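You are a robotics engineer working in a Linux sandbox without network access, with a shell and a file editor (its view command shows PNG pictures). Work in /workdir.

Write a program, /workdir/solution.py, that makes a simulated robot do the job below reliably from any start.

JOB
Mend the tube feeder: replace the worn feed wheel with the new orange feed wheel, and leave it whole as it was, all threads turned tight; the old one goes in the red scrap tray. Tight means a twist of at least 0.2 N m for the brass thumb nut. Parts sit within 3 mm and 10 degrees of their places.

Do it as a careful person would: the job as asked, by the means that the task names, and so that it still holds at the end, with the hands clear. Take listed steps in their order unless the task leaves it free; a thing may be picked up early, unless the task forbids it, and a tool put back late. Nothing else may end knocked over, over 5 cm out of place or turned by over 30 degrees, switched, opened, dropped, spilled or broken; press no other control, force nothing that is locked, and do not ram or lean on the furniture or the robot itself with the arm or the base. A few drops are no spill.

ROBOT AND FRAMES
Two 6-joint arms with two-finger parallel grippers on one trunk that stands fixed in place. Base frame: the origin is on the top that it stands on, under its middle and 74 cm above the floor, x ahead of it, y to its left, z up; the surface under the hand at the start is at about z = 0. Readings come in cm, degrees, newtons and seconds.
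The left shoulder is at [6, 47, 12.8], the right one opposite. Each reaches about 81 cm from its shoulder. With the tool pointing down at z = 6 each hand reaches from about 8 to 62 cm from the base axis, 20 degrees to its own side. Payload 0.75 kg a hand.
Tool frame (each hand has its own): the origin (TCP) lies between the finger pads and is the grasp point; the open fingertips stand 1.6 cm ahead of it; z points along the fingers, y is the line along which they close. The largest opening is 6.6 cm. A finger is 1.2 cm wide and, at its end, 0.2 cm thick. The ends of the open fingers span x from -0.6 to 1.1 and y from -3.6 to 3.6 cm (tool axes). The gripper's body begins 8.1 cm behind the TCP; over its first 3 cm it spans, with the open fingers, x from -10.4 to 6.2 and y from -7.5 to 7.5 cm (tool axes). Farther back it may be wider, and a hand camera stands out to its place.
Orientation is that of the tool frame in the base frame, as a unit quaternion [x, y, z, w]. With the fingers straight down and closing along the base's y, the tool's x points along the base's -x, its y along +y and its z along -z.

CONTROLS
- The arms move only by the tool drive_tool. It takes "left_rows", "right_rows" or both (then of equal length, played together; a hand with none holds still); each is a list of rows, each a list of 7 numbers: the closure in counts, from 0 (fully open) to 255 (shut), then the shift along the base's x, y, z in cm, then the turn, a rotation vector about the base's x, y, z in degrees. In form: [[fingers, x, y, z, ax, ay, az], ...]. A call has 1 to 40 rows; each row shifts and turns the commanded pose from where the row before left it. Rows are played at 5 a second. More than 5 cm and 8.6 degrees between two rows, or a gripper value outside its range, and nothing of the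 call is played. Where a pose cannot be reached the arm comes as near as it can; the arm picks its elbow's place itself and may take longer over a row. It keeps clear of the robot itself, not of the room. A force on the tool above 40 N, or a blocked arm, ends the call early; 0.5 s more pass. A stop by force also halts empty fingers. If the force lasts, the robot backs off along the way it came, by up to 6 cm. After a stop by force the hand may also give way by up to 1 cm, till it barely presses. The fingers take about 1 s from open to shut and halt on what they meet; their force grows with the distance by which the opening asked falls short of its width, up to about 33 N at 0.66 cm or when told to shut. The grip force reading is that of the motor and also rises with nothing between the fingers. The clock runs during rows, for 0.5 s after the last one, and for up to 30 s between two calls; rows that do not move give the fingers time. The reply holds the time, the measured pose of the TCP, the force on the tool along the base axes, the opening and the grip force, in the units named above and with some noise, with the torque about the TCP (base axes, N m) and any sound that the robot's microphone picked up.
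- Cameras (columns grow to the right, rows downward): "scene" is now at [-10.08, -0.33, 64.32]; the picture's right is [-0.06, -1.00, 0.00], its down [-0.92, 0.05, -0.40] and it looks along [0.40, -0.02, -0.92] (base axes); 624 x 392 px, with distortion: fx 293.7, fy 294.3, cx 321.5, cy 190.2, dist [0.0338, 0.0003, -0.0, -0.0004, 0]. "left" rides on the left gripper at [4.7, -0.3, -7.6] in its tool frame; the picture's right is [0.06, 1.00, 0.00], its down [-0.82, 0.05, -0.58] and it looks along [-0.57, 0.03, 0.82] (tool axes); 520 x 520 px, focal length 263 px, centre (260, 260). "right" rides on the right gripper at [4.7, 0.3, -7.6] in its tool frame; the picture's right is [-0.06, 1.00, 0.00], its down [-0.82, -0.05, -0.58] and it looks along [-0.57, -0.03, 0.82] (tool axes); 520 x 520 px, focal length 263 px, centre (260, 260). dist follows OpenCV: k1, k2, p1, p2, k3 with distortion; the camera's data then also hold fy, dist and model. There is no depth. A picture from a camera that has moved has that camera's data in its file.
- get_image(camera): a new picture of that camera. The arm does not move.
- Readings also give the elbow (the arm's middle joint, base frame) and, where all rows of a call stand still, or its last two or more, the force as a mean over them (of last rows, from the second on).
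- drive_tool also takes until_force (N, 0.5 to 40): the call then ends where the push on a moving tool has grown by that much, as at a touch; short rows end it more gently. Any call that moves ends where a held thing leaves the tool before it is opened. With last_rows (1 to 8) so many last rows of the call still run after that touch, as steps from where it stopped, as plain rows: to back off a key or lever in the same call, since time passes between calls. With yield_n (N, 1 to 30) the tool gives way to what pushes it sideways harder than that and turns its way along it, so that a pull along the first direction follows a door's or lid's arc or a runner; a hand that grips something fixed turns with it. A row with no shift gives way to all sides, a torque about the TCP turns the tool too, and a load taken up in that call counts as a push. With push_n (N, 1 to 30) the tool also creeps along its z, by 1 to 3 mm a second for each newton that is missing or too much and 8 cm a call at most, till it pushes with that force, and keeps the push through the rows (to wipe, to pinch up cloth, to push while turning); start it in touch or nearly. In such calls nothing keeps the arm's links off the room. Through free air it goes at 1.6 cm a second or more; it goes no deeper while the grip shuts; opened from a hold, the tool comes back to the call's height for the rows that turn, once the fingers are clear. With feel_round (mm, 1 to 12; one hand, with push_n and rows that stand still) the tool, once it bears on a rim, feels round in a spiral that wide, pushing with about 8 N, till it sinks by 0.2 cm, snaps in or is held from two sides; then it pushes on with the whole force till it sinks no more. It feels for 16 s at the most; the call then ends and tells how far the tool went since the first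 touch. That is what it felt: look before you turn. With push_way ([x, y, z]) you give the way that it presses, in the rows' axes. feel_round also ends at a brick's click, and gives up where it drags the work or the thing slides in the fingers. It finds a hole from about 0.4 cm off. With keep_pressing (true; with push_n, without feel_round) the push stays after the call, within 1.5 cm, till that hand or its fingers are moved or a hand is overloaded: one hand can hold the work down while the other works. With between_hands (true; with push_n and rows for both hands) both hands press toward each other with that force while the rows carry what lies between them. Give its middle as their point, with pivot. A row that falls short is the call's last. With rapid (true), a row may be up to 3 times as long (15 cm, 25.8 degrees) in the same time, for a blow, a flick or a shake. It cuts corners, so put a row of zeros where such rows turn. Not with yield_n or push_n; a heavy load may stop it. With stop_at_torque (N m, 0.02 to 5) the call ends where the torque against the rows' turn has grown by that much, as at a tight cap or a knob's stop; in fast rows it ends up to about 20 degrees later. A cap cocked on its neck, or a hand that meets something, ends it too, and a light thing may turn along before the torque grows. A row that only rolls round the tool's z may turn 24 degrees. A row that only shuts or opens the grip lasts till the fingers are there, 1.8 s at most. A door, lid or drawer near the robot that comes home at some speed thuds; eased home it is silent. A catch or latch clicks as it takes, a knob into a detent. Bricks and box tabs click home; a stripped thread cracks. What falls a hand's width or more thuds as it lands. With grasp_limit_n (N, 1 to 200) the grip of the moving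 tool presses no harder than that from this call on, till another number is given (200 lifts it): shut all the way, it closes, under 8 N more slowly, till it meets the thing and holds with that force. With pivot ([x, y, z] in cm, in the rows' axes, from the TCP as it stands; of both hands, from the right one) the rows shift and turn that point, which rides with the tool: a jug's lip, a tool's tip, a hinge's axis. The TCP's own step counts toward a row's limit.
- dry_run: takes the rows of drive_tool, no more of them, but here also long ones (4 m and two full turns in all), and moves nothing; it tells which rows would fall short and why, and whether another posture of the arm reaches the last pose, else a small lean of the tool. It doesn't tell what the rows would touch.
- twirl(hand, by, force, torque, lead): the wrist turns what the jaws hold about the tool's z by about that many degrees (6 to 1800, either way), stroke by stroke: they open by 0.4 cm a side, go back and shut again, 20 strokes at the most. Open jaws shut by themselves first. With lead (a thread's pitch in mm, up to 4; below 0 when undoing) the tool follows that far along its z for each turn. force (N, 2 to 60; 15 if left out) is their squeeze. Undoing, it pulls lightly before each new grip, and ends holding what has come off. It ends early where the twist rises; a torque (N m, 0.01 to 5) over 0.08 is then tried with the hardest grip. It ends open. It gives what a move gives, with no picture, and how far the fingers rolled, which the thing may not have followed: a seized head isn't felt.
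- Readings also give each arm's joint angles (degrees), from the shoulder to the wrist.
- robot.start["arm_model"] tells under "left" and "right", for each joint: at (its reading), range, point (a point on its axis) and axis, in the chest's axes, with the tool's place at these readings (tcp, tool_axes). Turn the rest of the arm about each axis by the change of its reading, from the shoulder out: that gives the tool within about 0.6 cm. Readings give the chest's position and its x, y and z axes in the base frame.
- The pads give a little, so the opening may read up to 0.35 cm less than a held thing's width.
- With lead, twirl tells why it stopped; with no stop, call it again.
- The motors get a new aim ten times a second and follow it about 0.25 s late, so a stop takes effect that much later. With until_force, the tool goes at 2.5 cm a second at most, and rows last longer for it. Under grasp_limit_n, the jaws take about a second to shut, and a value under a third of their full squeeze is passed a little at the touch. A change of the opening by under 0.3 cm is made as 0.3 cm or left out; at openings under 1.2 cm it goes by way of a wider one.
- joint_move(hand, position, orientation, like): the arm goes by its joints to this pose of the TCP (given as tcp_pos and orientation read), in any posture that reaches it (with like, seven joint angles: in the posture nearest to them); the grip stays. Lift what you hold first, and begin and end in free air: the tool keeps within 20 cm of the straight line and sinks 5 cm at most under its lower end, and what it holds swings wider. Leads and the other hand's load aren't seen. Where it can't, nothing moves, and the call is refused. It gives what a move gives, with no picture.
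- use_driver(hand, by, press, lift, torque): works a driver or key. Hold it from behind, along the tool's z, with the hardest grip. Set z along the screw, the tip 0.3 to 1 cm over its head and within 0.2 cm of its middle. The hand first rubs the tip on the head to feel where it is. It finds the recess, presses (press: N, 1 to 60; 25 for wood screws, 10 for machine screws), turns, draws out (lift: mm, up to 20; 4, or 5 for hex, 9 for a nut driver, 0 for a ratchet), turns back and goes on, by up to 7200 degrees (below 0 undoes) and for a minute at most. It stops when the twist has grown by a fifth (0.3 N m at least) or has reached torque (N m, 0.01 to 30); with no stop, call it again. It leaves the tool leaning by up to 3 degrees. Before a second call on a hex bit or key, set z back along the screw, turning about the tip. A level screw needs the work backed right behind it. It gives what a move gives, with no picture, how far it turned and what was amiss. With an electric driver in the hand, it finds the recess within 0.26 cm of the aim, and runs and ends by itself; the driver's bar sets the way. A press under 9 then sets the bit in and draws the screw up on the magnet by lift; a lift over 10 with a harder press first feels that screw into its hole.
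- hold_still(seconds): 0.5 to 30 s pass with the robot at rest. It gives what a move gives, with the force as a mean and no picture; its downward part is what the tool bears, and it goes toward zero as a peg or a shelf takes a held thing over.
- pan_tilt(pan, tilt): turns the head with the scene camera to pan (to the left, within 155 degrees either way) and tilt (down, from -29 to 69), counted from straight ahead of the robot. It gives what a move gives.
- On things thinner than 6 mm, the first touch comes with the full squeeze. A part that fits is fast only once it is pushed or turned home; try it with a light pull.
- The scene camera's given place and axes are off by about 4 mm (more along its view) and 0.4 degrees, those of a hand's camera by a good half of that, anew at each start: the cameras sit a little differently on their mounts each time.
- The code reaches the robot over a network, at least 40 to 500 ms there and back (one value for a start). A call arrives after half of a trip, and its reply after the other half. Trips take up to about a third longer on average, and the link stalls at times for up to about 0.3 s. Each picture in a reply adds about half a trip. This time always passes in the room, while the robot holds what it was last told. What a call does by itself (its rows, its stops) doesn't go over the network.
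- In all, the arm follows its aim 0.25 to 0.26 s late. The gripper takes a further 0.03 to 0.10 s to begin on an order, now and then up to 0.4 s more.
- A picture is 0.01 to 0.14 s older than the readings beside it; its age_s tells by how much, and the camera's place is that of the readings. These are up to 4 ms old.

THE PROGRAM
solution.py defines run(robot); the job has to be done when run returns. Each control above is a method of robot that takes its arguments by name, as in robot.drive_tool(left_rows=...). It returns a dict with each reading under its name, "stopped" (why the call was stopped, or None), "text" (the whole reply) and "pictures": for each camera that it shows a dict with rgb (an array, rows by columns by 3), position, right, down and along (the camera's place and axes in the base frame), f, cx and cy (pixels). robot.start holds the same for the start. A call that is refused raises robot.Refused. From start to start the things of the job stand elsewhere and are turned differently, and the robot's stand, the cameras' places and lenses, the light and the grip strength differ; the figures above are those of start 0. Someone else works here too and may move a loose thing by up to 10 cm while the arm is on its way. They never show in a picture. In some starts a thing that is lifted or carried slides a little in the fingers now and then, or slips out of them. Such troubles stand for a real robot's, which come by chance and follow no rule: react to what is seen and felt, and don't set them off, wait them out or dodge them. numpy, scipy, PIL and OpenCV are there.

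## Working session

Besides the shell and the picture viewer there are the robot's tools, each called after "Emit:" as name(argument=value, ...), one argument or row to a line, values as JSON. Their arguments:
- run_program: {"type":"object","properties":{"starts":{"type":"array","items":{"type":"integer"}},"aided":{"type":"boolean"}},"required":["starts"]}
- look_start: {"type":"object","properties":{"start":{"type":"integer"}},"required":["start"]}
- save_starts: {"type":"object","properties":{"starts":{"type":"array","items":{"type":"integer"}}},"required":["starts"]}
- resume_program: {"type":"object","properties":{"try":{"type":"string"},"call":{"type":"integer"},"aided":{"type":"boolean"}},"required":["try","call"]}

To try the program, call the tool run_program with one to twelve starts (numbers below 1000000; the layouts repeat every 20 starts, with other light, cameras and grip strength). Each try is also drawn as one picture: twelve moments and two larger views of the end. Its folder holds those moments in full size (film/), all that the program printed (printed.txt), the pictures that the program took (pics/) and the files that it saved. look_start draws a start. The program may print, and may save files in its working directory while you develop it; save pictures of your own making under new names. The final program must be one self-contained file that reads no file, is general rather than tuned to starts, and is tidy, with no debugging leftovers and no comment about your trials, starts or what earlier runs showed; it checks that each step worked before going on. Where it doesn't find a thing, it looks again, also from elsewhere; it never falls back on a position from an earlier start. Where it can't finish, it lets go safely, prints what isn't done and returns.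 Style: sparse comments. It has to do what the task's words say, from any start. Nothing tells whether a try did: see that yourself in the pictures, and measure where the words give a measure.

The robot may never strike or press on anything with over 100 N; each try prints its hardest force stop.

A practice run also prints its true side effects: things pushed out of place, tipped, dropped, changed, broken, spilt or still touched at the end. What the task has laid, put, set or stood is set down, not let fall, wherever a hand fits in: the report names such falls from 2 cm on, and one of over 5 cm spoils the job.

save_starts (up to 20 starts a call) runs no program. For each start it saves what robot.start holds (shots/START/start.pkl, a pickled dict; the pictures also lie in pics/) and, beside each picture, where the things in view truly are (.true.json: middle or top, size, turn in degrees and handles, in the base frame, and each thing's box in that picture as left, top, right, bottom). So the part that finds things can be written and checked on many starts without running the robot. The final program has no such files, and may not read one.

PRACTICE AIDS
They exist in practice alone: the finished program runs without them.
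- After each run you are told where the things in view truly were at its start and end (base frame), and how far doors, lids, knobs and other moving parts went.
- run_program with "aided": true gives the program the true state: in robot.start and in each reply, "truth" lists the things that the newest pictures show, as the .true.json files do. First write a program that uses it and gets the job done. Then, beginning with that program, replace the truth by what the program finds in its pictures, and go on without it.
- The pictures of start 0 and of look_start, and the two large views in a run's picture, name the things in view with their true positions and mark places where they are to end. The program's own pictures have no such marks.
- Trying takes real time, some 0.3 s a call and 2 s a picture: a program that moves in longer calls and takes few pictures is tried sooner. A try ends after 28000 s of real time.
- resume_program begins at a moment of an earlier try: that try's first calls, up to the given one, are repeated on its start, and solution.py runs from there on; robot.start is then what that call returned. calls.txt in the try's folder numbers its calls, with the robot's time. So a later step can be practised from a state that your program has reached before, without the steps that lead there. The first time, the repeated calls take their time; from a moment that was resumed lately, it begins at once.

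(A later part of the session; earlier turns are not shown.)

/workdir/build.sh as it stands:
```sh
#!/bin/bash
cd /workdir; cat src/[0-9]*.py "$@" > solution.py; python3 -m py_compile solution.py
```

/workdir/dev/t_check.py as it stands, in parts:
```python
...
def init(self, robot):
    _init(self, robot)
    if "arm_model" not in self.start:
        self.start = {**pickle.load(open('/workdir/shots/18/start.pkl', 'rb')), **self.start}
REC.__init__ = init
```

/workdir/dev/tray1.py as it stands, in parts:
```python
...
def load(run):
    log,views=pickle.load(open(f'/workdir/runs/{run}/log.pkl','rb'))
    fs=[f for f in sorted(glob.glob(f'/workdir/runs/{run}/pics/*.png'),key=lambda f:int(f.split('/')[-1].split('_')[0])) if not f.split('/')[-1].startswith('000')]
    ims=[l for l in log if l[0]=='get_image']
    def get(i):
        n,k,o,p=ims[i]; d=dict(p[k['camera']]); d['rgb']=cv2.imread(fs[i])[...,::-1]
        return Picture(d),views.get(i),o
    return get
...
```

Emit:
run_program(
  starts=[112,113,114,115,116,117,118,119,120,121,122,123],
)

```text
start 112: the program ran to its end; ended at 1087 s after 636 calls; force stops 0; side effects: none; picture: runs/047_start112/film.png
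truly, at the start (base frame, cm): orange feed wheel middle [18.5, 17.6, 1.0], turned 43.0 degrees; orange feed wheel middle [23.0, -2.3, 6.6], turned -90.0 degrees; bearing bridge middle [23.0, 0.0, 9.8], turned -90.0 degrees; brass thumb nut middle [23.0, 8.0, 11.3], turned -90.0 degrees; brass thumb nut middle [23.0, -8.0, 11.3], turned -90.0 degrees; worn feed wheel middle [23.0, 2.3, 6.6], turned -90.0 degrees; scrap top [25.0, -27.0, 0.4], turned -90.0 degrees; leaflet middle [42.9, 7.1, 13.3], turned -79.0 degrees; red scrap tray middle [25.0, -27.0, 1.5], turned -90.0 degrees
truly, at the end (base frame, cm): orange feed wheel middle [23.0, 2.3, 6.6], turned -30.0 degrees; orange feed wheel middle [23.0, -2.3, 6.6], turned -90.0 degrees; bearing bridge middle [23.0, 0.0, 9.8], turned -90.0 degrees; brass thumb nut middle [23.0, 8.0, 11.3], turned 64.0 degrees; brass thumb nut middle [23.0, -8.0, 11.3], turned 46.0 degrees; worn feed wheel middle [25.1, -26.9, 1.4], turned -135.0 degrees; scrap top [25.0, -27.0, 0.4], turned -90.0 degrees; red scrap tray middle [25.0, -27.0, 1.5], turned -90.0 degrees; leaflet middle [42.9, 7.1, 13.3], turned -79.0 degrees
Trying the bridge again: it slipped out of the fingers.
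The feeder is mended.

start 113: the program ran to its end; ended at 984 s after 623 calls; force stops 0; side effects: none; picture: runs/047_start113/film.png
truly, at the start (base frame, cm): orange feed wheel middle [32.9, 6.0, 1.0], turned 1.0 degrees; orange feed wheel middle [18.0, 2.7, 6.6], turned -90.0 degrees; bearing bridge middle [18.0, 5.0, 9.8], turned -90.0 degrees; brass thumb nut middle [18.0, 13.0, 11.3], turned -90.0 degrees; brass thumb nut middle [18.0, -3.0, 11.3], turned -90.0 degrees; worn feed wheel middle [18.0, 7.3, 6.6], turned -90.0 degrees; scrap top [20.0, -22.0, 0.4], turned -90.0 degrees; leaflet middle [47.2, 9.6, 13.3], turned -92.0 degrees; red scrap tray middle [20.0, -22.0, 1.5], turned -90.0 degrees
truly, at the end (base frame, cm): orange feed wheel middle [18.0, 7.3, 6.6], turned 30.0 degrees; orange feed wheel middle [18.0, 2.7, 6.6], turned -90.0 degrees; bearing bridge middle [18.0, 5.0, 9.8], turned -90.0 degrees; brass thumb nut middle [18.0, 13.0, 11.3], turned 57.0 degrees; brass thumb nut middle [18.0, -3.0, 11.3], turned 48.0 degrees; worn feed wheel middle [20.0, -21.9, 1.4], turned -120.0 degrees; scrap top [20.0, -22.0, 0.4], turned -90.0 degrees; red scrap tray middle [20.0, -22.0, 1.5], turned -90.0 degrees; leaflet middle [47.2, 9.6, 13.3], turned -92.0 degrees
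The feeder is mended.

start 114: the program ran to its end; ended at 982 s after 649 calls; force stops 0; side effects: none; picture: runs/047_start114/film.png
truly, at the start (base frame, cm): orange feed wheel middle [18.5, 5.9, 1.0], turned 26.0 degrees; orange feed wheel middle [28.0, -7.3, 6.6], turned -90.0 degrees; bearing bridge middle [28.0, -5.0, 9.8], turned -90.0 degrees; brass thumb nut middle [28.0, 3.0, 11.3], turned -90.0 degrees; brass thumb nut middle [28.0, -13.0, 11.3], turned -90.0 degrees; worn feed wheel middle [28.0, -2.7, 6.6], turned -90.0 degrees; scrap top [30.0, -32.0, 0.4], turned -90.0 degrees; red scrap tray middle [30.0, -32.0, 1.5], turned -90.0 degrees
truly, at the end (base frame, cm): orange feed wheel middle [28.0, -2.7, 6.6], turned -35.0 degrees; orange feed wheel middle [28.0, -7.3, 6.6], turned -90.0 degrees; bearing bridge middle [28.0, -5.0, 9.8], turned -90.0 degrees; brass thumb nut middle [28.0, 3.0, 11.3], turned 50.0 degrees; brass thumb nut middle [28.0, -13.0, 11.3], turned 50.0 degrees; worn feed wheel middle [30.0, -32.1, 1.4], turned -150.0 degrees; scrap top [30.0, -32.0, 0.4], turned -90.0 degrees; red scrap tray middle [30.0, -32.0, 1.5], turned -90.0 degrees
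The feeder is mended.

start 115: the program ran to its end; ended at 1046 s after 593 calls; force stops 0; side effects: none; picture: runs/047_start115/film.png
truly, at the start (base frame, cm): orange feed wheel middle [35.6, 7.9, 1.0], turned -176.0 degrees; orange feed wheel middle [23.0, 2.7, 6.6], turned -90.0 degrees; bearing bridge middle [23.0, 5.0, 9.8], turned -90.0 degrees; brass thumb nut middle [23.0, 13.0, 11.3], turned -90.0 degrees; brass thumb nut middle [23.0, -3.0, 11.3], turned -90.0 degrees; worn feed wheel middle [23.0, 7.3, 6.6], turned -90.0 degrees; scrap top [25.0, -22.0, 0.4], turned -90.0 degrees; red scrap tray middle [25.0, -22.0, 1.5], turned -90.0 degrees; leaflet middle [52.3, 4.2, 13.3], turned -82.0 degrees
truly, at the end (base frame, cm): orange feed wheel middle [23.0, 7.3, 6.6], turned -149.0 degrees; orange feed wheel middle [23.0, 2.7, 6.6], turned -90.0 degrees; bearing bridge middle [23.0, 5.0, 9.8], turned -90.0 degrees; brass thumb nut middle [23.0, 13.0, 11.3], turned 56.0 degrees; brass thumb nut middle [23.0, -3.0, 11.3], turned 41.0 degrees; worn feed wheel middle [25.1, -21.9, 1.4], turned -120.0 degrees; scrap top [25.0, -22.0, 0.4], turned -90.0 degrees; red scrap tray middle [25.0, -22.0, 1.5], turned -90.0 degrees
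The feeder is mended.

start 116: the program ran to its end; ended at 887 s after 598 calls; force stops 0; side effects: none; picture: runs/047_start116/film.png
truly, at the start (base frame, cm): orange feed wheel middle [35.8, 23.8, 1.0], turned -43.0 degrees; orange feed wheel middle [23.0, -2.3, 6.6], turned -90.0 degrees; bearing bridge middle [23.0, 0.0, 9.8], turned -90.0 degrees; brass thumb nut middle [23.0, 8.0, 11.3], turned -90.0 degrees; brass thumb nut middle [23.0, -8.0, 11.3], turned -90.0 degrees; worn feed wheel middle [23.0, 2.3, 6.6], turned -90.0 degrees; scrap top [25.0, -27.0, 0.4], turned -90.0 degrees; leaflet middle [46.3, -10.7, 13.3], turned -83.0 degrees; red scrap tray middle [25.0, -27.0, 1.5], turned -90.0 degrees
truly, at the end (base frame, cm): orange feed wheel middle [23.0, 2.3, 6.6], turned -89.0 degrees; orange feed wheel middle [23.0, -2.3, 6.6], turned -90.0 degrees; bearing bridge middle [23.0, 0.0, 9.8], turned -90.0 degrees; brass thumb nut middle [23.0, 8.0, 11.3], turned 46.0 degrees; brass thumb nut middle [23.0, -8.0, 11.3], turned 43.0 degrees; worn feed wheel middle [25.1, -27.0, 1.4], turned -135.0 degrees; scrap top [25.0, -27.0, 0.4], turned -90.0 degrees; red scrap tray middle [25.0, -27.0, 1.5], turned -90.0 degrees; leaflet middle [46.3, -10.7, 13.3], turned -83.0 degrees
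The feeder is mended.

start 117: the program ran to its end; ended at 1106 s after 656 calls; force stops 0; side effects: none; picture: runs/047_start117/film.png
truly, at the start (base frame, cm): orange feed wheel middle [20.0, 3.2, 1.0], turned 149.0 degrees; orange feed wheel middle [33.0, 2.7, 6.6], turned -90.0 degrees; bearing bridge middle [33.0, 5.0, 9.8], turned -90.0 degrees; brass thumb nut middle [33.0, 13.0, 11.3], turned -90.0 degrees; brass thumb nut middle [33.0, -3.0, 11.3], turned -90.0 degrees; worn feed wheel middle [33.0, 7.3, 6.6], turned -90.0 degrees; scrap top [35.0, -22.0, 0.4], turned -90.0 degrees; red scrap tray middle [35.0, -22.0, 1.5], turned -90.0 degrees; leaflet middle [58.3, 12.7, 13.3], turned -82.0 degrees
truly, at the end (base frame, cm): orange feed wheel middle [33.0, 7.3, 6.6], turned -150.0 degrees; black spacer middle [33.0, 7.3, 8.4], turned -75.0 degrees; orange feed wheel middle [33.0, 2.7, 6.6], turned -90.0 degrees; bearing bridge middle [33.0, 5.0, 9.8], turned -90.0 degrees; brass thumb nut middle [33.0, 13.0, 11.3], turned 53.0 degrees; brass thumb nut middle [33.0, -3.0, 11.3], turned 35.0 degrees; worn feed wheel middle [35.3, -21.8, 1.4], turned -135.0 degrees; scrap top [35.0, -22.0, 0.4], turned -90.0 degrees; red scrap tray middle [35.0, -22.0, 1.5], turned -90.0 degrees
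The feeder is mended.

start 118: the program ran to its end; ended at 1050 s after 685 calls; force stops 0; side effects: none; picture: runs/047_start118/film.png
truly, at the start (base frame, cm): orange feed wheel middle [22.8, 7.0, 1.0], turned 22.0 degrees; orange feed wheel middle [33.0, 7.7, 6.6], turned -90.0 degrees; bearing bridge middle [33.0, 10.0, 9.8], turned -90.0 degrees; brass thumb nut middle [33.0, 18.0, 11.3], turned -90.0 degrees; brass thumb nut middle [33.0, 2.0, 11.3], turned -90.0 degrees; worn feed wheel middle [33.0, 12.3, 6.6], turned -90.0 degrees; scrap top [35.0, -17.0, 0.4], turned -90.0 degrees; red scrap tray middle [35.0, -17.0, 1.5], turned -90.0 degrees; leaflet middle [64.2, 17.4, 13.3], turned -105.0 degrees
truly, at the end (base frame, cm): orange feed wheel middle [33.0, 12.3, 6.6], turned 90.0 degrees; orange feed wheel middle [33.0, 7.7, 6.6], turned -90.0 degrees; bearing bridge middle [33.0, 10.0, 9.8], turned -90.0 degrees; brass thumb nut middle [33.0, 18.0, 11.3], turned 50.0 degrees; brass thumb nut middle [33.0, 2.0, 11.3], turned 39.0 degrees; worn feed wheel middle [35.0, -16.9, 1.4], turned -120.0 degrees; scrap top [35.0, -17.0, 0.4], turned -90.0 degrees; red scrap tray middle [35.0, -17.0, 1.5], turned -90.0 degrees
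The feeder is mended.

start 119: the program ran to its end; ended at 1008 s after 638 calls; force stops 0; side effects: none; picture: runs/047_start119/film.png
truly, at the start (base frame, cm): orange feed wheel middle [14.0, -10.1, 1.0], turned -168.0 degrees; orange feed wheel middle [23.0, -7.3, 6.6], turned -90.0 degrees; bearing bridge middle [23.0, -5.0, 9.8], turned -90.0 degrees; brass thumb nut middle [23.0, 3.0, 11.3], turned -90.0 degrees; brass thumb nut middle [23.0, -13.0, 11.3], turned -90.0 degrees; worn feed wheel middle [23.0, -2.7, 6.6], turned -90.0 degrees; scrap top [25.0, -32.0, 0.4], turned -90.0 degrees; red scrap tray middle [25.0, -32.0, 1.5], turned -90.0 degrees; leaflet middle [56.2, -13.0, 13.3], turned -94.0 degrees
truly, at the end (base frame, cm): orange feed wheel middle [23.0, -2.7, 6.6], turned 89.0 degrees; orange feed wheel middle [23.0, -7.3, 6.6], turned -90.0 degrees; bearing bridge middle [23.0, -5.0, 9.8], turned -90.0 degrees; brass thumb nut middle [23.0, 3.0, 11.3], turned 64.0 degrees; brass thumb nut middle [23.0, -13.0, 11.3], turned 43.0 degrees; worn feed wheel middle [25.2, -31.8, 1.4], turned -150.0 degrees; scrap top [25.0, -32.0, 0.4], turned -90.0 degrees; red scrap tray middle [25.0, -32.0, 1.5], turned -90.0 degrees
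The feeder is mended.

start 120: the program ran to its end; ended at 963 s after 664 calls; force stops 0; side effects: none; picture: runs/047_start120/film.png
truly, at the start (base frame, cm): orange feed wheel middle [9.6, -1.2, 1.0], turned -19.0 degrees; orange feed wheel middle [18.0, 2.7, 6.6], turned -90.0 degrees; bearing bridge middle [18.0, 5.0, 9.8], turned -90.0 degrees; brass thumb nut middle [18.0, 13.0, 11.3], turned -90.0 degrees; brass thumb nut middle [18.0, -3.0, 11.3], turned -90.0 degrees; worn feed wheel middle [18.0, 7.3, 6.6], turned -90.0 degrees; scrap top [20.0, -22.0, 0.4], turned -90.0 degrees; leaflet middle [41.6, 17.4, 13.3], turned -75.0 degrees; red scrap tray middle [20.0, -22.0, 1.5], turned -90.0 degrees
truly, at the end (base frame, cm): orange feed wheel middle [18.0, 7.3, 6.6], turned 30.0 degrees; orange feed wheel middle [18.0, 2.7, 6.6], turned -90.0 degrees; bearing bridge middle [18.0, 5.0, 9.8], turned -90.0 degrees; brass thumb nut middle [18.0, 13.0, 11.3], turned 53.0 degrees; brass thumb nut middle [18.0, -3.0, 11.3], turned 47.0 degrees; worn feed wheel middle [20.1, -21.9, 1.4], turned -120.0 degrees; scrap top [20.0, -22.0, 0.4], turned -90.0 degrees; red scrap tray middle [20.0, -22.0, 1.5], turned -90.0 degrees; leaflet middle [41.6, 17.4, 13.3], turned -75.0 degrees
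The feeder is mended.

start 121: the program ran to its end; ended at 936 s after 660 calls; force stops 0; side effects: none; picture: runs/047_start121/film.png
truly, at the start (base frame, cm): orange feed wheel middle [16.0, 2.3, 1.0], turned -108.0 degrees; orange feed wheel middle [33.0, -12.3, 6.6], turned -90.0 degrees; bearing bridge middle [33.0, -10.0, 9.8], turned -90.0 degrees; brass thumb nut middle [33.0, -2.0, 11.3], turned -90.0 degrees; brass thumb nut middle [33.0, -18.0, 11.3], turned -90.0 degrees; worn feed wheel middle [33.0, -7.7, 6.6], turned -90.0 degrees; scrap top [35.0, -37.0, 0.4], turned -90.0 degrees; red scrap tray middle [35.0, -37.0, 1.5], turned -90.0 degrees; leaflet middle [53.5, -9.2, 13.3], turned -88.0 degrees
truly, at the end (base frame, cm): orange feed wheel middle [33.0, -7.7, 6.6], turned -91.0 degrees; black spacer middle [33.0, -7.7, 8.4], turned -74.0 degrees; orange feed wheel middle [33.0, -12.3, 6.6], turned -90.0 degrees; bearing bridge middle [33.0, -10.0, 9.8], turned -90.0 degrees; brass thumb nut middle [33.0, -2.0, 11.3], turned 52.0 degrees; brass thumb nut middle [33.0, -18.0, 11.3], turned 18.0 degrees; worn feed wheel middle [35.0, -37.0, 1.4], turned -165.0 degrees; scrap top [35.0, -37.0, 0.4], turned -90.0 degrees; red scrap tray middle [35.0, -37.0, 1.5], turned -90.0 degrees
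The feeder is mended.

start 122: the program ran to its end; ended at 1013 s after 610 calls; force stops 0; side effects: none; picture: runs/047_start122/film.png
truly, at the start (base frame, cm): orange feed wheel middle [10.1, 21.9, 1.0], turned 2.0 degrees; orange feed wheel middle [13.0, -2.3, 6.6], turned -90.0 degrees; bearing bridge middle [13.0, 0.0, 9.8], turned -90.0 degrees; brass thumb nut middle [13.0, 8.0, 11.3], turned -90.0 degrees; brass thumb nut middle [13.0, -8.0, 11.3], turned -90.0 degrees; worn feed wheel middle [13.0, 2.3, 6.6], turned -90.0 degrees; scrap top [15.0, -27.0, 0.4], turned -90.0 degrees; leaflet middle [46.8, -11.6, 13.3], turned -103.0 degrees; red scrap tray middle [15.0, -27.0, 1.5], turned -90.0 degrees
truly, at the end (base frame, cm): orange feed wheel middle [13.0, 2.3, 6.6], turned -30.0 degrees; orange feed wheel middle [13.0, -2.3, 6.6], turned -90.0 degrees; bearing bridge middle [13.0, 0.0, 9.8], turned -90.0 degrees; brass thumb nut middle [13.0, 8.0, 11.3], turned 86.0 degrees; brass thumb nut middle [13.0, -8.0, 11.3], turned 50.0 degrees; worn feed wheel middle [15.1, -26.8, 1.4], turned -120.0 degrees; scrap top [15.0, -27.0, 0.4], turned -90.0 degrees; red scrap tray middle [15.0, -27.0, 1.5], turned -90.0 degrees; leaflet middle [46.8, -11.6, 13.3], turned -103.0 degrees
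The feeder is mended.

start 123: the program ran to its end; ended at 932 s after 596 calls; force stops 0; side effects: none; picture: runs/047_start123/film.png
truly, at the start (base frame, cm): orange feed wheel middle [36.3, 23.2, 1.0], turned 163.0 degrees; orange feed wheel middle [23.0, 2.7, 6.6], turned -90.0 degrees; bearing bridge middle [23.0, 5.0, 9.8], turned -90.0 degrees; brass thumb nut middle [23.0, 13.0, 11.3], turned -90.0 degrees; brass thumb nut middle [23.0, -3.0, 11.3], turned -90.0 degrees; worn feed wheel middle [23.0, 7.3, 6.6], turned -90.0 degrees; scrap top [25.0, -22.0, 0.4], turned -90.0 degrees; red scrap tray middle [25.0, -22.0, 1.5], turned -90.0 degrees; leaflet middle [55.1, -5.3, 13.3], turned -69.0 degrees
truly, at the end (base frame, cm): orange feed wheel middle [23.0, 7.3, 6.6], turned 90.0 degrees; orange feed wheel middle [23.0, 2.7, 6.6], turned -90.0 degrees; bearing bridge middle [23.0, 5.0, 9.8], turned -90.0 degrees; brass thumb nut middle [23.0, 13.0, 11.3], turned 65.0 degrees; brass thumb nut middle [23.0, -3.0, 11.3], turned 41.0 degrees; worn feed wheel middle [25.1, -21.9, 1.4], turned -120.0 degrees; scrap top [25.0, -22.0, 0.4], turned -90.0 degrees; red scrap tray middle [25.0, -22.0, 1.5], turned -90.0 degrees
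The feeder is mended.
```

```bash
cd /workdir; tail -2 runs/047_start122/calls.txt; sed -e 's#shots/18/#shots/2/#' dev/t_check.py > dev/t_check2.py; ./build.sh dev/rec.py dev/t_check2.py
```

```text
609 1007.5 s dry_run
610 1012.5 s drive_tool
```

View /workdir/runs/047_start112/film.png

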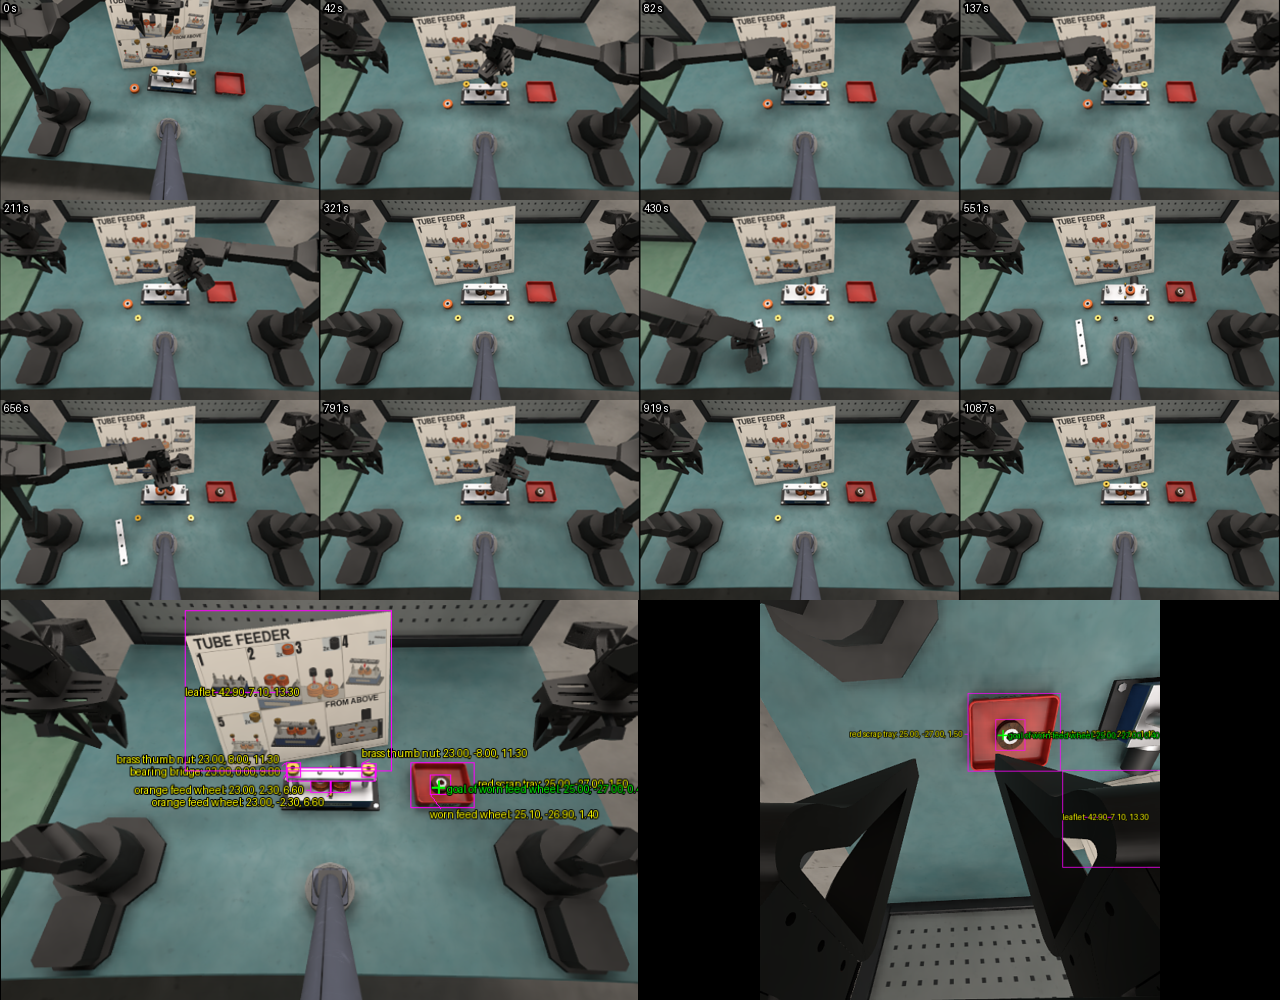

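Emit:
resume_program(
  try="047_start122",
  call=610,
  aided=true,
)

```text
start 122: the program ran to its end; ended at 1194 s after 154 calls; force stops 0; side effects: none; picture: runs/048_start122/film.png
truly, at the start (base frame, cm): orange feed wheel middle [10.1, 21.9, 1.0], turned 2.0 degrees; orange feed wheel middle [13.0, -2.3, 6.6], turned -90.0 degrees; bearing bridge middle [13.0, 0.0, 9.8], turned -90.0 degrees; brass thumb nut middle [13.0, 8.0, 11.3], turned -90.0 degrees; brass thumb nut middle [13.0, -8.0, 11.3], turned -90.0 degrees; worn feed wheel middle [13.0, 2.3, 6.6], turned -90.0 degrees; scrap top [15.0, -27.0, 0.4], turned -90.0 degrees; leaflet middle [46.8, -11.6, 13.3], turned -103.0 degrees; red scrap tray middle [15.0, -27.0, 1.5], turned -90.0 degrees
truly, at the end (base frame, cm): orange feed wheel middle [13.0, 2.3, 6.6], turned -30.0 degrees; orange feed wheel middle [13.0, -2.3, 6.6], turned -90.0 degrees; bearing bridge middle [13.0, 0.0, 9.8], turned -90.0 degrees; brass thumb nut middle [13.0, 8.0, 11.3], turned 82.0 degrees; brass thumb nut middle [13.0, -8.0, 11.3], turned 46.0 degrees; worn feed wheel middle [15.1, -26.8, 1.4], turned -120.0 degrees; scrap top [15.0, -27.0, 0.4], turned -90.0 degrees; red scrap tray middle [15.0, -27.0, 1.5], turned -90.0 degrees; leaflet middle [46.8, -11.6, 13.3], turned -103.0 degrees
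left thumb nut before [(11.3, 86)]
  free 0.13 [(0.22, 85), (0.09, 85), (0.24, 85), (0.15, 85), (0.24, 85), (0.38, 84)]
  free 0.04 [(0.37, 84), (0.32, 84), (0.29, 84), (0.28, 83), (0.29, 83), (0.27, 83)]
  free 0.06 [(0.33, 83), (0.07, 83), (0.32, 83), (0.19, 82), (0.3, 82), (0.45, 82)]
right thumb nut before [(11.3, 50)]
  free 0.05 [(0.29, 50), (0.33, 49), (0.28, 49), (0.32, 49), (0.29, 49), (0.21, 49)]
  free 0.09 [(0.29, 48), (0.25, 48), (0.22, 48), (0.3, 48), (0.29, 48), (0.19, 47)]
  free 0.05 [(0.29, 47), (0.35, 47), (0.28, 47), (0.34, 47), (0.45, 46), (0.3, 46)]
```

```bash
cd /workdir; cp final_v7.py solution.py
```

```text
(no output)
```

```bash
cd /workdir; cmp solution.py final_v7.py && echo same
```

```text
same
```

Emit:
run_program(
  starts=[124,125,126,127,128,129,130,131,132,133,134,135],
)

```text
start 124: the program ran to its end; ended at 1006 s after 679 calls; force stops 0; side effects: none; picture: runs/049_start124/film.png
truly, at the start (base frame, cm): orange feed wheel middle [12.6, 0.5, 1.0], turned -32.0 degrees; orange feed wheel middle [23.0, 2.7, 6.6], turned -90.0 degrees; bearing bridge middle [23.0, 5.0, 9.8], turned -90.0 degrees; brass thumb nut middle [23.0, 13.0, 11.3], turned -90.0 degrees; brass thumb nut middle [23.0, -3.0, 11.3], turned -90.0 degrees; worn feed wheel middle [23.0, 7.3, 6.6], turned -90.0 degrees; scrap top [25.0, -22.0, 0.4], turned -90.0 degrees; leaflet middle [49.8, 13.2, 13.3], turned -106.0 degrees; red scrap tray middle [25.0, -22.0, 1.5], turned -90.0 degrees
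truly, at the end (base frame, cm): orange feed wheel middle [23.0, 7.3, 6.6], turned 30.0 degrees; orange feed wheel middle [23.0, 2.7, 6.6], turned -90.0 degrees; bearing bridge middle [23.0, 5.0, 9.8], turned -90.0 degrees; brass thumb nut middle [23.0, 13.0, 11.3], turned 106.0 degrees; brass thumb nut middle [23.0, -3.0, 11.3], turned 37.0 degrees; worn feed wheel middle [25.3, -22.1, 1.4], turned -135.0 degrees; scrap top [25.0, -22.0, 0.4], turned -90.0 degrees; red scrap tray middle [25.0, -22.0, 1.5], turned -90.0 degrees; leaflet middle [49.8, 13.2, 13.3], turned -106.0 degrees
The feeder is mended.

start 125: the program ran to its end; ended at 0 s after 0 calls; force stops 0; side effects: none; picture: runs/049_start125/film.png
truly, at the start (base frame, cm): orange feed wheel middle [16.9, 3.9, 1.0], turned 175.0 degrees; orange feed wheel middle [28.0, -7.3, 6.6], turned -90.0 degrees; bearing bridge middle [28.0, -5.0, 9.8], turned -90.0 degrees; brass thumb nut middle [28.0, 3.0, 11.3], turned -90.0 degrees; brass thumb nut middle [28.0, -13.0, 11.3], turned -90.0 degrees; worn feed wheel middle [28.0, -2.7, 6.6], turned -90.0 degrees; scrap top [30.0, -32.0, 0.4], turned -90.0 degrees; red scrap tray middle [30.0, -32.0, 1.5], turned -90.0 degrees; leaflet middle [54.8, -18.7, 13.3], turned -91.0 degrees
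truly, at the end (base frame, cm): orange feed wheel middle [16.9, 3.9, 1.0], turned 175.0 degrees; orange feed wheel middle [28.0, -7.3, 6.6], turned -90.0 degrees; bearing bridge middle [28.0, -5.0, 9.8], turned -90.0 degrees; brass thumb nut middle [28.0, 3.0, 11.3], turned -90.0 degrees; brass thumb nut middle [28.0, -13.0, 11.3], turned -90.0 degrees; worn feed wheel middle [28.0, -2.7, 6.6], turned -90.0 degrees; scrap top [30.0, -32.0, 0.4], turned -90.0 degrees; red scrap tray middle [30.0, -32.0, 1.5], turned -90.0 degrees; leaflet middle [54.8, -18.7, 13.3], turned -91.0 degrees
Stopped: the left arm can't reach [20. 35. 26.].
The job is not done.

start 126: the program ran to its end; ended at 966 s after 610 calls; force stops 0; side effects: none; picture: runs/049_start126/film.png
truly, at the start (base frame, cm): orange feed wheel middle [3.7, 30.9, 1.0], turned -66.0 degrees; orange feed wheel middle [13.0, 7.7, 6.6], turned -90.0 degrees; bearing bridge middle [13.0, 10.0, 9.8], turned -90.0 degrees; brass thumb nut middle [13.0, 18.0, 11.3], turned -90.0 degrees; brass thumb nut middle [13.0, 2.0, 11.3], turned -90.0 degrees; worn feed wheel middle [13.0, 12.3, 6.6], turned -90.0 degrees; scrap top [15.0, -17.0, 0.4], turned -90.0 degrees; leaflet middle [34.9, 13.4, 13.3], turned -84.0 degrees
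truly, at the end (base frame, cm): orange feed wheel middle [13.0, 12.3, 6.6], turned -90.0 degrees; orange feed wheel middle [13.0, 7.7, 6.6], turned -90.0 degrees; bearing bridge middle [13.0, 10.0, 9.8], turned -90.0 degrees; brass thumb nut middle [13.0, 18.0, 11.3], turned 82.0 degrees; brass thumb nut middle [13.0, 2.0, 11.3], turned 33.0 degrees; worn feed wheel middle [14.9, -17.4, 1.4], turned -90.0 degrees; scrap top [15.0, -17.0, 0.4], turned -90.0 degrees; red scrap tray middle [15.0, -17.0, 1.5], turned -90.0 degrees; leaflet middle [34.9, 13.4, 13.3], turned -84.0 degrees
Trying the left thumb nut again: the left thumb nut isn't where it was seen.
The feeder is mended.

start 127: the program ran to its end; ended at 1191 s after 699 calls; force stops 0; side effects: none; picture: runs/049_start127/film.png
truly, at the start (base frame, cm): orange feed wheel middle [26.3, 29.2, 1.0], turned -11.0 degrees; orange feed wheel middle [28.0, -7.3, 6.6], turned -90.0 degrees; bearing bridge middle [28.0, -5.0, 9.8], turned -90.0 degrees; brass thumb nut middle [28.0, 3.0, 11.3], turned -90.0 degrees; brass thumb nut middle [28.0, -13.0, 11.3], turned -90.0 degrees; worn feed wheel middle [28.0, -2.7, 6.6], turned -90.0 degrees; scrap top [30.0, -32.0, 0.4], turned -90.0 degrees; red scrap tray middle [30.0, -32.0, 1.5], turned -90.0 degrees; leaflet middle [63.2, -2.2, 13.3], turned -73.0 degrees
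truly, at the end (base frame, cm): orange feed wheel middle [28.0, -2.7, 6.6], turned -90.0 degrees; orange feed wheel middle [28.0, -7.3, 6.6], turned -90.0 degrees; black spacer middle [28.0, -7.3, 8.4], turned -90.0 degrees; bearing bridge middle [28.0, -5.0, 9.8], turned -90.0 degrees; brass thumb nut middle [28.0, 3.0, 11.3], turned 106.0 degrees; brass thumb nut middle [28.0, -13.0, 11.3], turned 51.0 degrees; worn feed wheel middle [30.1, -32.1, 1.4], turned -150.0 degrees; scrap top [30.0, -32.0, 0.4], turned -90.0 degrees; red scrap tray middle [30.0, -32.0, 1.5], turned -90.0 degrees
The feeder is mended.

start 128: the program ran to its end; ended at 1033 s after 645 calls; force stops 0; side effects: none; picture: runs/049_start128/film.png
truly, at the start (base frame, cm): orange feed wheel middle [14.3, 23.4, 1.0], turned -117.0 degrees; orange feed wheel middle [18.0, 2.7, 6.6], turned -90.0 degrees; bearing bridge middle [18.0, 5.0, 9.8], turned -90.0 degrees; brass thumb nut middle [18.0, 13.0, 11.3], turned -90.0 degrees; brass thumb nut middle [18.0, -3.0, 11.3], turned -90.0 degrees; worn feed wheel middle [18.0, 7.3, 6.6], turned -90.0 degrees; scrap top [20.0, -22.0, 0.4], turned -90.0 degrees; leaflet middle [49.0, -6.1, 13.3], turned -95.0 degrees; red scrap tray middle [20.0, -22.0, 1.5], turned -90.0 degrees
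truly, at the end (base frame, cm): orange feed wheel middle [18.0, 7.3, 6.6], turned -89.0 degrees; orange feed wheel middle [18.0, 2.7, 6.6], turned -90.0 degrees; bearing bridge middle [18.0, 5.0, 9.8], turned -90.0 degrees; brass thumb nut middle [18.0, 13.0, 11.3], turned 45.0 degrees; brass thumb nut middle [18.0, -3.0, 11.3], turned 51.0 degrees; worn feed wheel middle [20.1, -21.9, 1.4], turned -120.0 degrees; scrap top [20.0, -22.0, 0.4], turned -90.0 degrees; red scrap tray middle [20.0, -22.0, 1.5], turned -90.0 degrees
Trying the bridge again: it slipped out of the fingers.
The feeder is mended.

start 129: the program ran to its end; ended at 965 s after 633 calls; force stops 0; side effects: none; picture: runs/049_start129/film.png
truly, at the start (base frame, cm): orange feed wheel middle [21.9, 29.0, 1.0], turned -60.0 degrees; orange feed wheel middle [23.0, 2.7, 6.6], turned -90.0 degrees; bearing bridge middle [23.0, 5.0, 9.8], turned -90.0 degrees; brass thumb nut middle [23.0, 13.0, 11.3], turned -90.0 degrees; brass thumb nut middle [23.0, -3.0, 11.3], turned -90.0 degrees; worn feed wheel middle [23.0, 7.3, 6.6], turned -90.0 degrees; scrap top [25.0, -22.0, 0.4], turned -90.0 degrees; red scrap tray middle [25.0, -22.0, 1.5], turned -90.0 degrees; leaflet middle [52.8, -5.6, 13.3], turned -86.0 degrees
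truly, at the end (base frame, cm): orange feed wheel middle [23.0, 7.3, 6.6], turned -90.0 degrees; orange feed wheel middle [23.0, 2.7, 6.6], turned -90.0 degrees; bearing bridge middle [23.0, 5.0, 9.8], turned -90.0 degrees; brass thumb nut middle [23.0, 13.0, 11.3], turned 42.0 degrees; brass thumb nut middle [23.0, -3.0, 11.3], turned 104.0 degrees; worn feed wheel middle [25.3, -21.8, 1.4], turned -121.0 degrees; scrap top [25.0, -22.0, 0.4], turned -90.0 degrees; red scrap tray middle [25.0, -22.0, 1.5], turned -90.0 degrees
The feeder is mended.

start 130: the program ran to its end; ended at 1035 s after 609 calls; force stops 0; side effects: none; picture: runs/049_start130/film.png
truly, at the start (base frame, cm): orange feed wheel middle [30.8, 23.2, 1.0], turned 100.0 degrees; orange feed wheel middle [28.0, -2.3, 6.6], turned -90.0 degrees; bearing bridge middle [28.0, 0.0, 9.8], turned -90.0 degrees; brass thumb nut middle [28.0, 8.0, 11.3], turned -90.0 degrees; brass thumb nut middle [28.0, -8.0, 11.3], turned -90.0 degrees; worn feed wheel middle [28.0, 2.3, 6.6], turned -90.0 degrees; scrap top [30.0, -27.0, 0.4], turned -90.0 degrees; leaflet middle [54.6, 12.9, 13.3], turned -71.0 degrees; red scrap tray middle [30.0, -27.0, 1.5], turned -90.0 degrees
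truly, at the end (base frame, cm): orange feed wheel middle [28.0, 2.3, 6.6], turned 30.0 degrees; orange feed wheel middle [28.0, -2.3, 6.6], turned -90.0 degrees; bearing bridge middle [28.0, 0.0, 9.8], turned -90.0 degrees; brass thumb nut middle [28.0, 8.0, 11.3], turned 51.0 degrees; brass thumb nut middle [28.0, -8.0, 11.3], turned 50.0 degrees; worn feed wheel middle [30.1, -26.9, 1.4], turned -135.0 degrees; scrap top [30.0, -27.0, 0.4], turned -90.0 degrees; red scrap tray middle [30.0, -27.0, 1.5], turned -90.0 degrees; leaflet middle [54.6, 12.9, 13.3], turned -71.0 degrees
The feeder is mended.

start 131: the program ran to its end; ended at 1023 s after 622 calls; force stops 0; side effects: none; picture: runs/049_start131/film.png
truly, at the start (base frame, cm): orange feed wheel middle [7.7, 30.9, 1.0], turned 76.0 degrees; orange feed wheel middle [13.0, 2.7, 6.6], turned -90.0 degrees; bearing bridge middle [13.0, 5.0, 9.8], turned -90.0 degrees; brass thumb nut middle [13.0, 13.0, 11.3], turned -90.0 degrees; brass thumb nut middle [13.0, -3.0, 11.3], turned -90.0 degrees; worn feed wheel middle [13.0, 7.3, 6.6], turned -90.0 degrees; scrap top [15.0, -22.0, 0.4], turned -90.0 degrees; leaflet middle [47.0, 13.0, 13.3], turned -82.0 degrees; red scrap tray middle [15.0, -22.0, 1.5], turned -90.0 degrees
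truly, at the end (base frame, cm): orange feed wheel middle [13.0, 7.3, 6.6], turned 30.0 degrees; orange feed wheel middle [13.0, 2.7, 6.6], turned -90.0 degrees; bearing bridge middle [13.0, 5.0, 9.8], turned -90.0 degrees; brass thumb nut middle [13.0, 13.0, 11.3], turned 58.0 degrees; brass thumb nut middle [13.0, -3.0, 11.3], turned 51.0 degrees; worn feed wheel middle [15.2, -21.6, 1.4], turned -105.0 degrees; scrap top [15.0, -22.0, 0.4], turned -90.0 degrees; red scrap tray middle [15.0, -22.0, 1.5], turned -90.0 degrees; leaflet middle [47.0, 13.0, 13.3], turned -82.0 degrees
The feeder is mended.

start 132: the program ran to its end; ended at 885 s after 583 calls; force stops 0; side effects: none; picture: runs/049_start132/film.png
truly, at the start (base frame, cm): orange feed wheel middle [18.5, 17.6, 1.0], turned 43.0 degrees; orange feed wheel middle [23.0, -2.3, 6.6], turned -90.0 degrees; bearing bridge middle [23.0, 0.0, 9.8], turned -90.0 degrees; brass thumb nut middle [23.0, 8.0, 11.3], turned -90.0 degrees; brass thumb nut middle [23.0, -8.0, 11.3], turned -90.0 degrees; worn feed wheel middle [23.0, 2.3, 6.6], turned -90.0 degrees; scrap top [25.0, -27.0, 0.4], turned -90.0 degrees; leaflet middle [42.9, 7.1, 13.3], turned -79.0 degrees; red scrap tray middle [25.0, -27.0, 1.5], turned -90.0 degrees
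truly, at the end (base frame, cm): orange feed wheel middle [23.0, 2.3, 6.6], turned -30.0 degrees; orange feed wheel middle [23.0, -2.3, 6.6], turned -90.0 degrees; bearing bridge middle [23.0, 0.0, 9.8], turned -90.0 degrees; brass thumb nut middle [23.0, 8.0, 11.3], turned 34.0 degrees; brass thumb nut middle [23.0, -8.0, 11.3], turned 61.0 degrees; worn feed wheel middle [25.1, -27.0, 1.4], turned -135.0 degrees; scrap top [25.0, -27.0, 0.4], turned -90.0 degrees; red scrap tray middle [25.0, -27.0, 1.5], turned -90.0 degrees; leaflet middle [42.9, 7.1, 13.3], turned -79.0 degrees
The feeder is mended.

start 133: the program ran to its end; ended at 985 s after 639 calls; force stops 0; side effects: none; picture: runs/049_start133/film.png
truly, at the start (base frame, cm): orange feed wheel middle [32.9, 6.0, 1.0], turned 1.0 degrees; orange feed wheel middle [18.0, 2.7, 6.6], turned -90.0 degrees; bearing bridge middle [18.0, 5.0, 9.8], turned -90.0 degrees; brass thumb nut middle [18.0, 13.0, 11.3], turned -90.0 degrees; brass thumb nut middle [18.0, -3.0, 11.3], turned -90.0 degrees; worn feed wheel middle [18.0, 7.3, 6.6], turned -90.0 degrees; scrap top [20.0, -22.0, 0.4], turned -90.0 degrees; leaflet middle [47.2, 9.6, 13.3], turned -92.0 degrees; red scrap tray middle [20.0, -22.0, 1.5], turned -90.0 degrees
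truly, at the end (base frame, cm): orange feed wheel middle [18.0, 7.3, 6.6], turned 30.0 degrees; orange feed wheel middle [18.0, 2.7, 6.6], turned -90.0 degrees; bearing bridge middle [18.0, 5.0, 9.8], turned -90.0 degrees; brass thumb nut middle [18.0, 13.0, 11.3], turned 60.0 degrees; brass thumb nut middle [18.0, -3.0, 11.3], turned 49.0 degrees; worn feed wheel middle [20.2, -21.9, 1.4], turned -121.0 degrees; scrap top [20.0, -22.0, 0.4], turned -90.0 degrees; red scrap tray middle [20.0, -22.0, 1.5], turned -90.0 degrees; leaflet middle [47.2, 9.6, 13.3], turned -92.0 degrees
The feeder is mended.

start 134: the program ran to its end; ended at 1027 s after 606 calls; force stops 0; side effects: none; picture: runs/049_start134/film.png
truly, at the start (base frame, cm): orange feed wheel middle [18.5, 5.9, 1.0], turned 26.0 degrees; orange feed wheel middle [28.0, -7.3, 6.6], turned -90.0 degrees; bearing bridge middle [28.0, -5.0, 9.8], turned -90.0 degrees; brass thumb nut middle [28.0, 3.0, 11.3], turned -90.0 degrees; brass thumb nut middle [28.0, -13.0, 11.3], turned -90.0 degrees; worn feed wheel middle [28.0, -2.7, 6.6], turned -90.0 degrees; scrap top [30.0, -32.0, 0.4], turned -90.0 degrees; red scrap tray middle [30.0, -32.0, 1.5], turned -90.0 degrees; leaflet middle [56.8, 0.8, 13.3], turned -92.0 degrees
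truly, at the end (base frame, cm): orange feed wheel middle [28.0, -2.7, 6.6], turned -31.0 degrees; orange feed wheel middle [28.0, -7.3, 6.6], turned -90.0 degrees; bearing bridge middle [28.0, -5.0, 9.8], turned -90.0 degrees; brass thumb nut middle [28.0, 3.0, 11.3], turned 62.0 degrees; brass thumb nut middle [28.0, -13.0, 11.3], turned 39.0 degrees; worn feed wheel middle [30.1, -32.0, 1.4], turned -150.0 degrees; scrap top [30.0, -32.0, 0.4], turned -90.0 degrees; red scrap tray middle [30.0, -32.0, 1.5], turned -90.0 degrees
The feeder is mended.

start 135: the program ran to its end; ended at 896 s after 601 calls; force stops 0; side effects: none; picture: runs/049_start135/film.png
truly, at the start (base frame, cm): orange feed wheel middle [35.6, 7.9, 1.0], turned -176.0 degrees; orange feed wheel middle [23.0, 2.7, 6.6], turned -90.0 degrees; bearing bridge middle [23.0, 5.0, 9.8], turned -90.0 degrees; brass thumb nut middle [23.0, 13.0, 11.3], turned -90.0 degrees; brass thumb nut middle [23.0, -3.0, 11.3], turned -90.0 degrees; worn feed wheel middle [23.0, 7.3, 6.6], turned -90.0 degrees; scrap top [25.0, -22.0, 0.4], turned -90.0 degrees; red scrap tray middle [25.0, -22.0, 1.5], turned -90.0 degrees; leaflet middle [52.3, 4.2, 13.3], turned -82.0 degrees
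truly, at the end (base frame, cm): orange feed wheel middle [23.0, 7.3, 6.6], turned -90.0 degrees; orange feed wheel middle [23.0, 2.7, 6.6], turned -90.0 degrees; bearing bridge middle [23.0, 5.0, 9.8], turned -90.0 degrees; brass thumb nut middle [23.0, 13.0, 11.3], turned 58.0 degrees; brass thumb nut middle [23.0, -3.0, 11.3], turned 48.0 degrees; worn feed wheel middle [25.2, -21.9, 1.4], turned -120.0 degrees; scrap top [25.0, -22.0, 0.4], turned -90.0 degrees; red scrap tray middle [25.0, -22.0, 1.5], turned -90.0 degrees
The feeder is mended.
```

Emit:
save_starts(
  starts=[125,220,221,222,223,224,225,226,227,228,229,230,231,232,233,234,235,236,237,238],
)

```text
shots/125: start.pkl, pics/000_scene.true.json, pics/000_right.true.json, pics/000_left.true.json
shots/220: start.pkl, pics/000_scene.true.json, pics/000_right.true.json, pics/000_left.true.json
shots/221: start.pkl, pics/000_scene.true.json, pics/000_right.true.json, pics/000_left.true.json
shots/222: start.pkl, pics/000_scene.true.json, pics/000_right.true.json, pics/000_left.true.json
shots/223: start.pkl, pics/000_scene.true.json, pics/000_right.true.json, pics/000_left.true.json
shots/224: start.pkl, pics/000_scene.true.json, pics/000_right.true.json, pics/000_left.true.json
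shots/225: start.pkl, pics/000_scene.true.json, pics/000_right.true.json, pics/000_left.true.json
shots/226: start.pkl, pics/000_scene.true.json, pics/000_right.true.json, pics/000_left.true.json
shots/227: start.pkl, pics/000_scene.true.json, pics/000_right.true.json, pics/000_left.true.json
shots/228: start.pkl, pics/000_scene.true.json, pics/000_right.true.json, pics/000_left.true.json
shots/229: start.pkl, pics/000_scene.true.json, pics/000_right.true.json, pics/000_left.true.json
shots/230: start.pkl, pics/000_scene.true.json, pics/000_right.true.json, pics/000_left.true.json
shots/231: start.pkl, pics/000_scene.true.json, pics/000_right.true.json, pics/000_left.true.json
shots/232: start.pkl, pics/000_scene.true.json, pics/000_right.true.json, pics/000_left.true.json
shots/233: start.pkl, pics/000_scene.true.json, pics/000_right.true.json, pics/000_left.true.json
shots/234: start.pkl, pics/000_scene.true.json, pics/000_right.true.json, pics/000_left.true.json
shots/235: start.pkl, pics/000_scene.true.json, pics/000_right.true.json, pics/000_left.true.json
shots/236: start.pkl, pics/000_scene.true.json, pics/000_right.true.json, pics/000_left.true.json
shots/237: start.pkl, pics/000_scene.true.json, pics/000_right.true.json, pics/000_left.true.json
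shots/238: start.pkl, pics/000_scene.true.json, pics/000_right.true.json, pics/000_left.true.json
```

```bash
cd /workdir; cat src/30_kin.py; cat > /tmp/c.py <<'E'
import glob,pickle,numpy as np
for d in sorted(glob.glob('/workdir/shots/*/start.pkl'),key=lambda d:int(d.split('/')[-2])):
    s=pickle.load(open(d,'rb')); n=int(d.split('/')[-2])
    if n in (125,5,205,225) or n>228: print(n,s['left_tcp_pos'],s['left_orientation'],s['left_joint angles'],'|',s['right_tcp_pos'],s['right_joint angles'])
E
python3 /tmp/c.py
```

```text
# ---------------------------------------------------------------- arm geometry

class Chain:
    def __init__(self, start, side):
        model = start["arm_model"][side]
        self.used = [i for i, (low, high) in enumerate(model["range"]) if high > low]
        self.at, self.limits, self.points, axes = (
            np.array(model[key], float)[self.used] for key in ("at", "range", "point", "axis"))
        self.axes = axes / norm(axes, axis=1, keepdims=True)
        self.chest = pose(start["chest position"])
        u, _, v = np.linalg.svd(np.array(model["tool_axes"]).T)
        self.tool = pose(model["tcp"], u @ v)
        self.shoulder = apply(self.chest, self.points[1])

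    def forward(self, q):
        """The tool's pose and its change for a degree of each joint."""
        T, axes, points = self.chest, [], []
        for axis, point, R in zip(self.axes, self.points, turn(self.axes * (q - self.at)[:, None])):
            axes.append(T[:3, :3] @ axis)
            points.append(apply(T, point))
            T = T @ pose(point - R @ point, R)
        T = T @ self.tool
        return T, np.vstack([np.radians(np.cross(axes, T[:3, 3] - np.array(points))).T, np.array(axes).T])

    def solve(self, goal, q):
        """The joint angles near q for a pose, and whether they reach it."""
        q = np.array(q, float)
        for _ in range(40):
            T, J = self.forward(q)
            gap = gap_between(T, goal)
            if norm(gap) < 1e-3:
                return q, True
            step = np.linalg.solve(J.T @ J + 1e-5 * np.eye(6), J.T @ gap)
            q += step * min(1, 20 / np.abs(step).max())
        return q, False
5 [28.48, 4.57, 26.93] [0.004, 1.0, 0.01, -0.006] [62.1, 31.7, 0.0, 35.3, 0.1, 114.3, 61.6] | [38.91, -38.59, 27.12] [14.4, -2.5, 0.0, 84.7, -0.1, 98.9, 14.3]
125 [28.75, 2.7, 26.96] [0.004, 1.0, 0.006, -0.004] [62.8, 45.2, 0.0, 9.8, 0.1, 125.9, 62.3] | [29.52, -29.77, 31.87] [36.3, -9.8, 0.0, 83.4, 0.0, 107.5, 36.2]
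205 [39.59, 47.14, 26.51] [0.001, 1.0, -0.001, -0.01] [-0.3, -3.4, 0.0, 86.9, 0.1, 97.7, -0.4] | [33.32, -25.32, 27.09] [38.5, -0.7, 0.0, 82.7, 0.0, 99.2, 38.2]
225 [28.71, 2.97, 26.92] [0.004, 1.0, 0.01, -0.006] [62.7, 41.6, 0.0, 17.0, 0.1, 122.7, 62.2] | [29.63, -29.7, 33.7] [36.2, -8.6, 0.0, 78.5, 0.0, 111.0, 36.1]
229 [31.51, 16.02, 26.99] [0.003, 1.0, 0.008, -0.007] [50.5, 10.1, 0.0, 69.0, 0.1, 102.2, 50.2] | [28.13, -6.06, 26.95] [61.6, 26.4, 0.0, 44.4, 0.1, 110.5, 61.1]
230 [27.98, 7.19, 26.96] [0.003, 1.0, 0.01, -0.005] [61.1, 23.1, 0.0, 49.6, 0.0, 108.5, 60.7] | [25.77, -13.02, 29.43] [59.8, 9.4, 0.0, 65.1, 0.0, 106.6, 59.4]
231 [29.26, 19.91, 27.11] [0.002, 1.0, 0.008, -0.006] [49.3, 0.9, 0.0, 80.7, 0.0, 99.6, 49.1] | [30.02, -46.97, 32.42] [0.2, -19.1, 0.0, 91.0, -0.1, 109.0, -0.3]
232 [26.72, 10.99, 29.48] [0.003, 1.0, 0.009, -0.006] [60.0, 14.8, 0.0, 57.5, 0.1, 109.0, 59.7] | [30.88, -17.15, 27.13] [50.2, 7.3, 0.0, 72.6, 0.1, 101.2, 49.9]
233 [32.11, 14.85, 26.97] [0.003, 1.0, 0.009, -0.007] [50.9, 12.9, 0.0, 65.1, 0.0, 103.3, 50.6] | [32.35, -14.2, 27.05] [51.2, 14.4, 0.0, 62.8, 0.1, 103.9, 50.8]
234 [39.56, 46.88, 26.47] [0.002, 1.0, 0.001, -0.011] [0.3, -3.4, 0.0, 87.0, -0.1, 97.6, 0.0] | [34.11, -28.51, 27.14] [33.3, -3.1, 0.0, 85.4, 0.0, 98.9, 33.0]
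235 [33.06, 12.44, 26.98] [0.003, 1.0, 0.009, -0.007] [51.9, 18.9, 0.0, 56.3, 0.1, 106.1, 51.6] | [32.09, -14.63, 27.01] [51.2, 13.2, 0.0, 64.6, 0.0, 103.3, 50.8]
236 [32.78, 13.32, 27.01] [0.002, 1.0, 0.008, -0.007] [51.5, 16.7, 0.0, 59.6, 0.1, 105.0, 51.2] | [31.48, -16.02, 26.98] [50.5, 10.0, 0.0, 69.2, 0.1, 102.0, 50.2]
237 [33.64, 10.83, 26.94] [0.003, 1.0, 0.009, -0.007] [52.6, 23.3, 0.0, 49.4, 0.0, 108.6, 52.3] | [32.07, -14.83, 27.03] [51.0, 12.9, 0.0, 65.0, 0.1, 103.3, 50.7]
238 [25.64, 13.49, 30.71] [0.002, 1.0, 0.009, -0.005] [59.6, 9.3, 0.0, 62.8, 0.0, 109.1, 59.4] | [33.43, -11.12, 26.96] [52.6, 22.2, 0.0, 51.1, 0.1, 107.9, 52.1]
```

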